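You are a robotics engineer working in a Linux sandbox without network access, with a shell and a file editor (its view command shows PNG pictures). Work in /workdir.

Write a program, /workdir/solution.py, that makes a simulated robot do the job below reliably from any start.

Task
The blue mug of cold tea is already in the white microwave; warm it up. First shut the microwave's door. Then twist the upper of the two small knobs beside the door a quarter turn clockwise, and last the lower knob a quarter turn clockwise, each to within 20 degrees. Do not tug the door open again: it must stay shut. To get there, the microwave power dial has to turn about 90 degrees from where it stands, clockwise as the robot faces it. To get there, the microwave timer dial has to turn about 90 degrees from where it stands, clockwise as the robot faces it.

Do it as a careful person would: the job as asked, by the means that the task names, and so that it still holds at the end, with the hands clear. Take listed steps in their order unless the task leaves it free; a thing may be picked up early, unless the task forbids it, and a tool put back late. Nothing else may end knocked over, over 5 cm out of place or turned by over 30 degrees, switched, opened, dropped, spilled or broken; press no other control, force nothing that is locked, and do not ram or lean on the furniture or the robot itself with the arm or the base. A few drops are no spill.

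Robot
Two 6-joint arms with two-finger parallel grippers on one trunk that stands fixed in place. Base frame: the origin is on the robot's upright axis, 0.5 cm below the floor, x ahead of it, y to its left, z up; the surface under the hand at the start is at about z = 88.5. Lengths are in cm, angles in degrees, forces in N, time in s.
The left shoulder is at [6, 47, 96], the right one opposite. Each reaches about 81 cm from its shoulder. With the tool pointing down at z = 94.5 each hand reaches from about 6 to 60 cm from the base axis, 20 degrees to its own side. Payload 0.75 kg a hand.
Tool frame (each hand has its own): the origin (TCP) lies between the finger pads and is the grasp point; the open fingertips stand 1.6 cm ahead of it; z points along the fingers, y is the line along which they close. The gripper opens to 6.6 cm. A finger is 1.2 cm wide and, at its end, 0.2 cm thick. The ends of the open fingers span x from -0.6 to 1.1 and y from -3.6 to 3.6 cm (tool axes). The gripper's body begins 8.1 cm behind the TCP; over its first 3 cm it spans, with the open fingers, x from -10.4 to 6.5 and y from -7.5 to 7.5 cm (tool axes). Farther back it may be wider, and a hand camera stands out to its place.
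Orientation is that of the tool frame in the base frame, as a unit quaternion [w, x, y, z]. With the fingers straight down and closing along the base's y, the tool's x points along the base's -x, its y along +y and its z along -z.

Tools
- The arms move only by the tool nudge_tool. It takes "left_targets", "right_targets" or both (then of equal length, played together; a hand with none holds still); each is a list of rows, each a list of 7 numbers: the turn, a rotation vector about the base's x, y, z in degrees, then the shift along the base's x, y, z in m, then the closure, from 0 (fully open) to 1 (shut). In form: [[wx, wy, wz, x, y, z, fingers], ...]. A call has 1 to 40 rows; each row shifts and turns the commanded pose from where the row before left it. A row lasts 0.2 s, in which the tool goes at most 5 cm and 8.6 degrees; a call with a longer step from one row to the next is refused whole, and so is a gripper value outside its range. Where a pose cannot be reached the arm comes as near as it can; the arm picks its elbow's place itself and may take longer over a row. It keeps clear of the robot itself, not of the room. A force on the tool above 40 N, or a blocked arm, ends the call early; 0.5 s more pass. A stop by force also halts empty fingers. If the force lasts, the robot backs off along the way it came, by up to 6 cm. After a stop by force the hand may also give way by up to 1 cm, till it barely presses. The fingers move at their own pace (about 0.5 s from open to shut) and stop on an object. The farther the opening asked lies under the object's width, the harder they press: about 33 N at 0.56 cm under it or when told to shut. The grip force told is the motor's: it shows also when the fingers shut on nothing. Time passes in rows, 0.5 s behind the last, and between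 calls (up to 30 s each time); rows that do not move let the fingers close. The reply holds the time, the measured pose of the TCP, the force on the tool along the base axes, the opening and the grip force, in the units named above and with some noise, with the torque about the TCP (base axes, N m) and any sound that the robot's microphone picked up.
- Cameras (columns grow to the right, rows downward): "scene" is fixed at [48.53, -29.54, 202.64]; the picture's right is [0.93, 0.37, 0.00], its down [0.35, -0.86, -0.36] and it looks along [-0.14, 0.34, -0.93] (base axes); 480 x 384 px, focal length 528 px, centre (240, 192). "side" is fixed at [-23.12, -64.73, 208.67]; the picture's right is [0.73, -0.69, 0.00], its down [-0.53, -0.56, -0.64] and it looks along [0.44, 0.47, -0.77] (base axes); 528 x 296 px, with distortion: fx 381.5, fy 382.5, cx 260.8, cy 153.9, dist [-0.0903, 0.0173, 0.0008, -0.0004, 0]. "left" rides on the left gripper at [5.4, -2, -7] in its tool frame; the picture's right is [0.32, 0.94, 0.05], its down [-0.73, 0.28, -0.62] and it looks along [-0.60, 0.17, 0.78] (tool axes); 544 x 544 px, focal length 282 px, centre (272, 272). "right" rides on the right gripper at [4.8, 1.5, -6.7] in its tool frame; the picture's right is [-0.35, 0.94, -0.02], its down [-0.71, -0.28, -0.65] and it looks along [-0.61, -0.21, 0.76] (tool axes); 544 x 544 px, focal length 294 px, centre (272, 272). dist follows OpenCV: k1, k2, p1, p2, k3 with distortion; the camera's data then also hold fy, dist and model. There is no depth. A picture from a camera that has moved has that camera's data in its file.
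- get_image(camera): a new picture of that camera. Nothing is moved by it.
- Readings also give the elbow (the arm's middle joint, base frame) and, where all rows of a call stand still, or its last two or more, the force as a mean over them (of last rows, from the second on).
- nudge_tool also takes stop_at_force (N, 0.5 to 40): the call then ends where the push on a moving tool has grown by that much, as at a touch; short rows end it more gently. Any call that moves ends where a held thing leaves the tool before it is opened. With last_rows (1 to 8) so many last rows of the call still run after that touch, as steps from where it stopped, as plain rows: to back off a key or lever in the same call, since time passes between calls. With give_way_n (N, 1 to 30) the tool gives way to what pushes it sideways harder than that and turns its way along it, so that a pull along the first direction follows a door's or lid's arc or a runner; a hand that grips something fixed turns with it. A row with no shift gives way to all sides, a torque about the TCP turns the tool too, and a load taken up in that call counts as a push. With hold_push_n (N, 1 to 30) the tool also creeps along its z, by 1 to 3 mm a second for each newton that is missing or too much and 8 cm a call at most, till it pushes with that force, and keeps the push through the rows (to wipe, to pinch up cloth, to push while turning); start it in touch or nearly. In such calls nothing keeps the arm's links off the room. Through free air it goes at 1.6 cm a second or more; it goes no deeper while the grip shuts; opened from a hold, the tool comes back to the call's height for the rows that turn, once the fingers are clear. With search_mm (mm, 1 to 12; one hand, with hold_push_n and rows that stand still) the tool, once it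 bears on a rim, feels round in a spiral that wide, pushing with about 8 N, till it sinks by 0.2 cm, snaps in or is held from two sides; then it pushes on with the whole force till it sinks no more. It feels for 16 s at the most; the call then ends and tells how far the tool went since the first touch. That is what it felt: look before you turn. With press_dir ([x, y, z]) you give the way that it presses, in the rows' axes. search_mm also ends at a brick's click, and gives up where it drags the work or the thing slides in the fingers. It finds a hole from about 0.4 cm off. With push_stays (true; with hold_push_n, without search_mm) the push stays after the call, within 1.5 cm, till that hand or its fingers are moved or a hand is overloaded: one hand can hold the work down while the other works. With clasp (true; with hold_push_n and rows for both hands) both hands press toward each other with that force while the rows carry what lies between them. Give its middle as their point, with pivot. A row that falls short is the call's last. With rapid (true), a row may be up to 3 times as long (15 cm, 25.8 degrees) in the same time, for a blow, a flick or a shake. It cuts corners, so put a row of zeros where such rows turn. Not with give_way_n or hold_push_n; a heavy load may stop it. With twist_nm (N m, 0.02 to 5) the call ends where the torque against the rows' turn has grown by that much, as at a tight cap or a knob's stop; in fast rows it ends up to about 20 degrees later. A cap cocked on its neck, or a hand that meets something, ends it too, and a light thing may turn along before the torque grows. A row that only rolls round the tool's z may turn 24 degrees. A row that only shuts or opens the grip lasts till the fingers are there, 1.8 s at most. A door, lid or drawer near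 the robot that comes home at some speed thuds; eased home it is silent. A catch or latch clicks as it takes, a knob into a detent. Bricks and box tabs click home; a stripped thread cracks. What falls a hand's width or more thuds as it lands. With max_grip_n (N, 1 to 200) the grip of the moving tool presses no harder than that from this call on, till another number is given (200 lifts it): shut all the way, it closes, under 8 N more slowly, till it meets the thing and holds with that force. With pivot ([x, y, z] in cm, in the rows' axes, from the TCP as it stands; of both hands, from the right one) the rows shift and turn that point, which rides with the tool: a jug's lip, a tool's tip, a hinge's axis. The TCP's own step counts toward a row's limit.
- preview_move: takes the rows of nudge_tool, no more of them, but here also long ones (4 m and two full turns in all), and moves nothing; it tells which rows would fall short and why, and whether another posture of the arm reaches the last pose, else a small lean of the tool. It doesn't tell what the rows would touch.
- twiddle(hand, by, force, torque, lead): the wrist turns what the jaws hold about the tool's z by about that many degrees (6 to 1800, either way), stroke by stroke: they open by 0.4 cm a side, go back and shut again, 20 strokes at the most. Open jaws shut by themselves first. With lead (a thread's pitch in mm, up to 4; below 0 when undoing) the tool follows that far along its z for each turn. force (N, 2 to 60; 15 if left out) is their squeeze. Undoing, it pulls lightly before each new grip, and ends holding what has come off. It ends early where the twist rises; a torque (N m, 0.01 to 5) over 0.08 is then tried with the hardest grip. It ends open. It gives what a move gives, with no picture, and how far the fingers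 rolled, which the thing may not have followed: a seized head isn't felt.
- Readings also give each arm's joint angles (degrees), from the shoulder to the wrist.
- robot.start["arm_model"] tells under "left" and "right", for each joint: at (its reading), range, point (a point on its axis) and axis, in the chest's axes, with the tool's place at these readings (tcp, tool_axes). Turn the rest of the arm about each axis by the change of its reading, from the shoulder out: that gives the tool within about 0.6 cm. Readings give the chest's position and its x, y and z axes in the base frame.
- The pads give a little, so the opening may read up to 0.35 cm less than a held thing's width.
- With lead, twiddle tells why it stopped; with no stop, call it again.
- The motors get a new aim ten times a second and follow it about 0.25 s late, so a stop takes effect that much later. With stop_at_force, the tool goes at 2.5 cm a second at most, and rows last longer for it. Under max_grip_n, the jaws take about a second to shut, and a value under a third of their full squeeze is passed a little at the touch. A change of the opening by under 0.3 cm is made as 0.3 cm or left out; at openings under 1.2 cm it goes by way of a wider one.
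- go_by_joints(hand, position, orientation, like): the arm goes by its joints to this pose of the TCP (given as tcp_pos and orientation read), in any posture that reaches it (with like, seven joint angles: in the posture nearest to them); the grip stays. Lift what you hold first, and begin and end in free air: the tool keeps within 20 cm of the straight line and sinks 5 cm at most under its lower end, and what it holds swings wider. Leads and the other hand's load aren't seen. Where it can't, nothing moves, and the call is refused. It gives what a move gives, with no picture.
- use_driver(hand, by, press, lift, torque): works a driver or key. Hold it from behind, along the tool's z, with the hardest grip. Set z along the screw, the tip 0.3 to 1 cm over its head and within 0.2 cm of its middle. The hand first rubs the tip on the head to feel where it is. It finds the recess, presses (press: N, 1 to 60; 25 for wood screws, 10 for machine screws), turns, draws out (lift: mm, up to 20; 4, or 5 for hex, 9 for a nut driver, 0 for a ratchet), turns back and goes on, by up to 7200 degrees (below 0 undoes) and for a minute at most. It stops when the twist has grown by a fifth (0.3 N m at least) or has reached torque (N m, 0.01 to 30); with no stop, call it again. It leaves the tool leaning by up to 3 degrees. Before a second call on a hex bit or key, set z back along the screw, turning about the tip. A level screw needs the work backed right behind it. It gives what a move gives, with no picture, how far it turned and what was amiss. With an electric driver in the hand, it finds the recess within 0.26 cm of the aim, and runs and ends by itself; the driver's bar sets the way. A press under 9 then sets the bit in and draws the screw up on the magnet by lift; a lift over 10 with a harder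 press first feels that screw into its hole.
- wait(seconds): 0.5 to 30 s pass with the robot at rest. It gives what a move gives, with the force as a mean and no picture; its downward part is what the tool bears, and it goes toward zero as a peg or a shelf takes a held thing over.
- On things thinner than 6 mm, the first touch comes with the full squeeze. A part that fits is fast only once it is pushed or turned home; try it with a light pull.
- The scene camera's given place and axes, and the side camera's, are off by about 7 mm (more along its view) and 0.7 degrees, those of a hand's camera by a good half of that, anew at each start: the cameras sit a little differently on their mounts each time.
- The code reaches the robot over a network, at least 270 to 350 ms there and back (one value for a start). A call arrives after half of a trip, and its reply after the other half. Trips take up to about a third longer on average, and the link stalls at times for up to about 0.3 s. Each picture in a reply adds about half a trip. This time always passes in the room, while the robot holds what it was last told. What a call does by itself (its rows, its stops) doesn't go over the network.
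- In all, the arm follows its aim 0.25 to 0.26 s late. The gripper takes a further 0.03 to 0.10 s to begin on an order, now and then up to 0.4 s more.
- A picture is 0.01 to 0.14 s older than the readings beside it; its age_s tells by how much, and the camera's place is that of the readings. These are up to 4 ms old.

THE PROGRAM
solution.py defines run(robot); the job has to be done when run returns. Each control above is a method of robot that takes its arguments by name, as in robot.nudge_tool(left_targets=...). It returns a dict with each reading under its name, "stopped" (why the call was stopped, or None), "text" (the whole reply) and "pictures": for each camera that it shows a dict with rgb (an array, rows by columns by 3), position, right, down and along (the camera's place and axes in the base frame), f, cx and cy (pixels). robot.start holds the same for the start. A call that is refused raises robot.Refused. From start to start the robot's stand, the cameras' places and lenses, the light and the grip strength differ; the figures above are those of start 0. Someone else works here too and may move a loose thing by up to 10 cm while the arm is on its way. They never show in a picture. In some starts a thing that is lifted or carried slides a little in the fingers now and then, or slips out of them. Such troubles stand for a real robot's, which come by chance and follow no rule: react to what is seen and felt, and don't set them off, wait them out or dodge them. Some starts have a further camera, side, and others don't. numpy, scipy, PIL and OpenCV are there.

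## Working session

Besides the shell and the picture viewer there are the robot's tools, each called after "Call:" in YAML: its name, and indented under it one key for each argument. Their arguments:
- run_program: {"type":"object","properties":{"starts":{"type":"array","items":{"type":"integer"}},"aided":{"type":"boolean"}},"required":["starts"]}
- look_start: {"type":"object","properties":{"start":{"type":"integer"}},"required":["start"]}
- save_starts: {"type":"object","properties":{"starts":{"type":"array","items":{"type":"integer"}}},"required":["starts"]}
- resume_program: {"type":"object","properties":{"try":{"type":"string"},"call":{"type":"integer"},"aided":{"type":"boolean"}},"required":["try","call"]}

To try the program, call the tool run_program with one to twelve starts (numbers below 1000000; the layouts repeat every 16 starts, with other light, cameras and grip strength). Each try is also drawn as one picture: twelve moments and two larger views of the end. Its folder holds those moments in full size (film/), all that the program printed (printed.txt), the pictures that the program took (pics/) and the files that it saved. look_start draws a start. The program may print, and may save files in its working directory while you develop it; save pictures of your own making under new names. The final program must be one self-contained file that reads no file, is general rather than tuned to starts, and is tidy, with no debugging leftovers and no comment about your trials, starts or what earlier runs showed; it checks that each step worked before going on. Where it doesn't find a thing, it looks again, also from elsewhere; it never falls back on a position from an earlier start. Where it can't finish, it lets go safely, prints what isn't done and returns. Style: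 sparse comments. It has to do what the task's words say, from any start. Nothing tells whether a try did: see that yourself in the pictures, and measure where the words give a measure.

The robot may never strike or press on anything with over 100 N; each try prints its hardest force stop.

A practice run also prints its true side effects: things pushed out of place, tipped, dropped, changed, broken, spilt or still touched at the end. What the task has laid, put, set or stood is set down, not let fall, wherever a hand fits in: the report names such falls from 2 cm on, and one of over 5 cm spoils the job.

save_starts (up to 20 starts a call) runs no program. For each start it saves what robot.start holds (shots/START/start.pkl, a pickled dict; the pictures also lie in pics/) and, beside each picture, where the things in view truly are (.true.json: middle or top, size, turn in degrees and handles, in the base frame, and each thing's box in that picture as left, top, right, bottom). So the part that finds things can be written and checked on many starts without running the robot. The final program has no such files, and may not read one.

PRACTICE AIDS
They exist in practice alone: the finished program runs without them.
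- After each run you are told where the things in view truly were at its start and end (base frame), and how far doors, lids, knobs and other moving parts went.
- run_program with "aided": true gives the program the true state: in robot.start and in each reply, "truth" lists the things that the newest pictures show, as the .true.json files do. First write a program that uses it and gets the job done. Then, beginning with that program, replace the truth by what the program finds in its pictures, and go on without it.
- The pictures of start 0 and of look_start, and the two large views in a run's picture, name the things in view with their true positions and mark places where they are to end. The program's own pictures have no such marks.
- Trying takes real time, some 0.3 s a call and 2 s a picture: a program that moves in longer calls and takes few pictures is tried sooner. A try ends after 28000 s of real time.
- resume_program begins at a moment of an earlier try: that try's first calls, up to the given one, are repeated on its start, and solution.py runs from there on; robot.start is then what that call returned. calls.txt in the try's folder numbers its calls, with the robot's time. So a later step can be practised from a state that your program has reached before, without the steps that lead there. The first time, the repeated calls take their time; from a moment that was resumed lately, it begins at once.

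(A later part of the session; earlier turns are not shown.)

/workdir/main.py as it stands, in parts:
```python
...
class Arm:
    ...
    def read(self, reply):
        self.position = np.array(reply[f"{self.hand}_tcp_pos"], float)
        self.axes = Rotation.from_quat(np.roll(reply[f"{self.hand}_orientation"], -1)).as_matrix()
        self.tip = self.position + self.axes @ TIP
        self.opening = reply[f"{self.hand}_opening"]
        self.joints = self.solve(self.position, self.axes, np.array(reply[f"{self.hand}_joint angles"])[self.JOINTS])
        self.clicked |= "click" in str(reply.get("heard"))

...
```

```bash
cd /workdir && cmp solution.py main.py && cmp solution.py runs/018_start31414/solution.py && echo same; grep -n -E "open\(|pickle|truth|print\(" solution.py; python3 - <<'E'
import ast,re
s=open('solution.py').read();t=ast.parse(s)
names={n.name for n in ast.walk(t) if isinstance(n,(ast.FunctionDef,ast.ClassDef))}|set(re.findall(r'\b[A-Z_]{3,}\b',s))
print([n for n in names if len(re.findall(r'\b%s\b'%n,s))<2])
E
```

```text
same
721:            print(f"Not done: {', '.join(list(steps)[index:])} ({reason}).")
723:    print("The door is shut and both knobs have had their quarter turn.")
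['INTER_CUBIC', 'TCP', 'run', 'ZYX']
```

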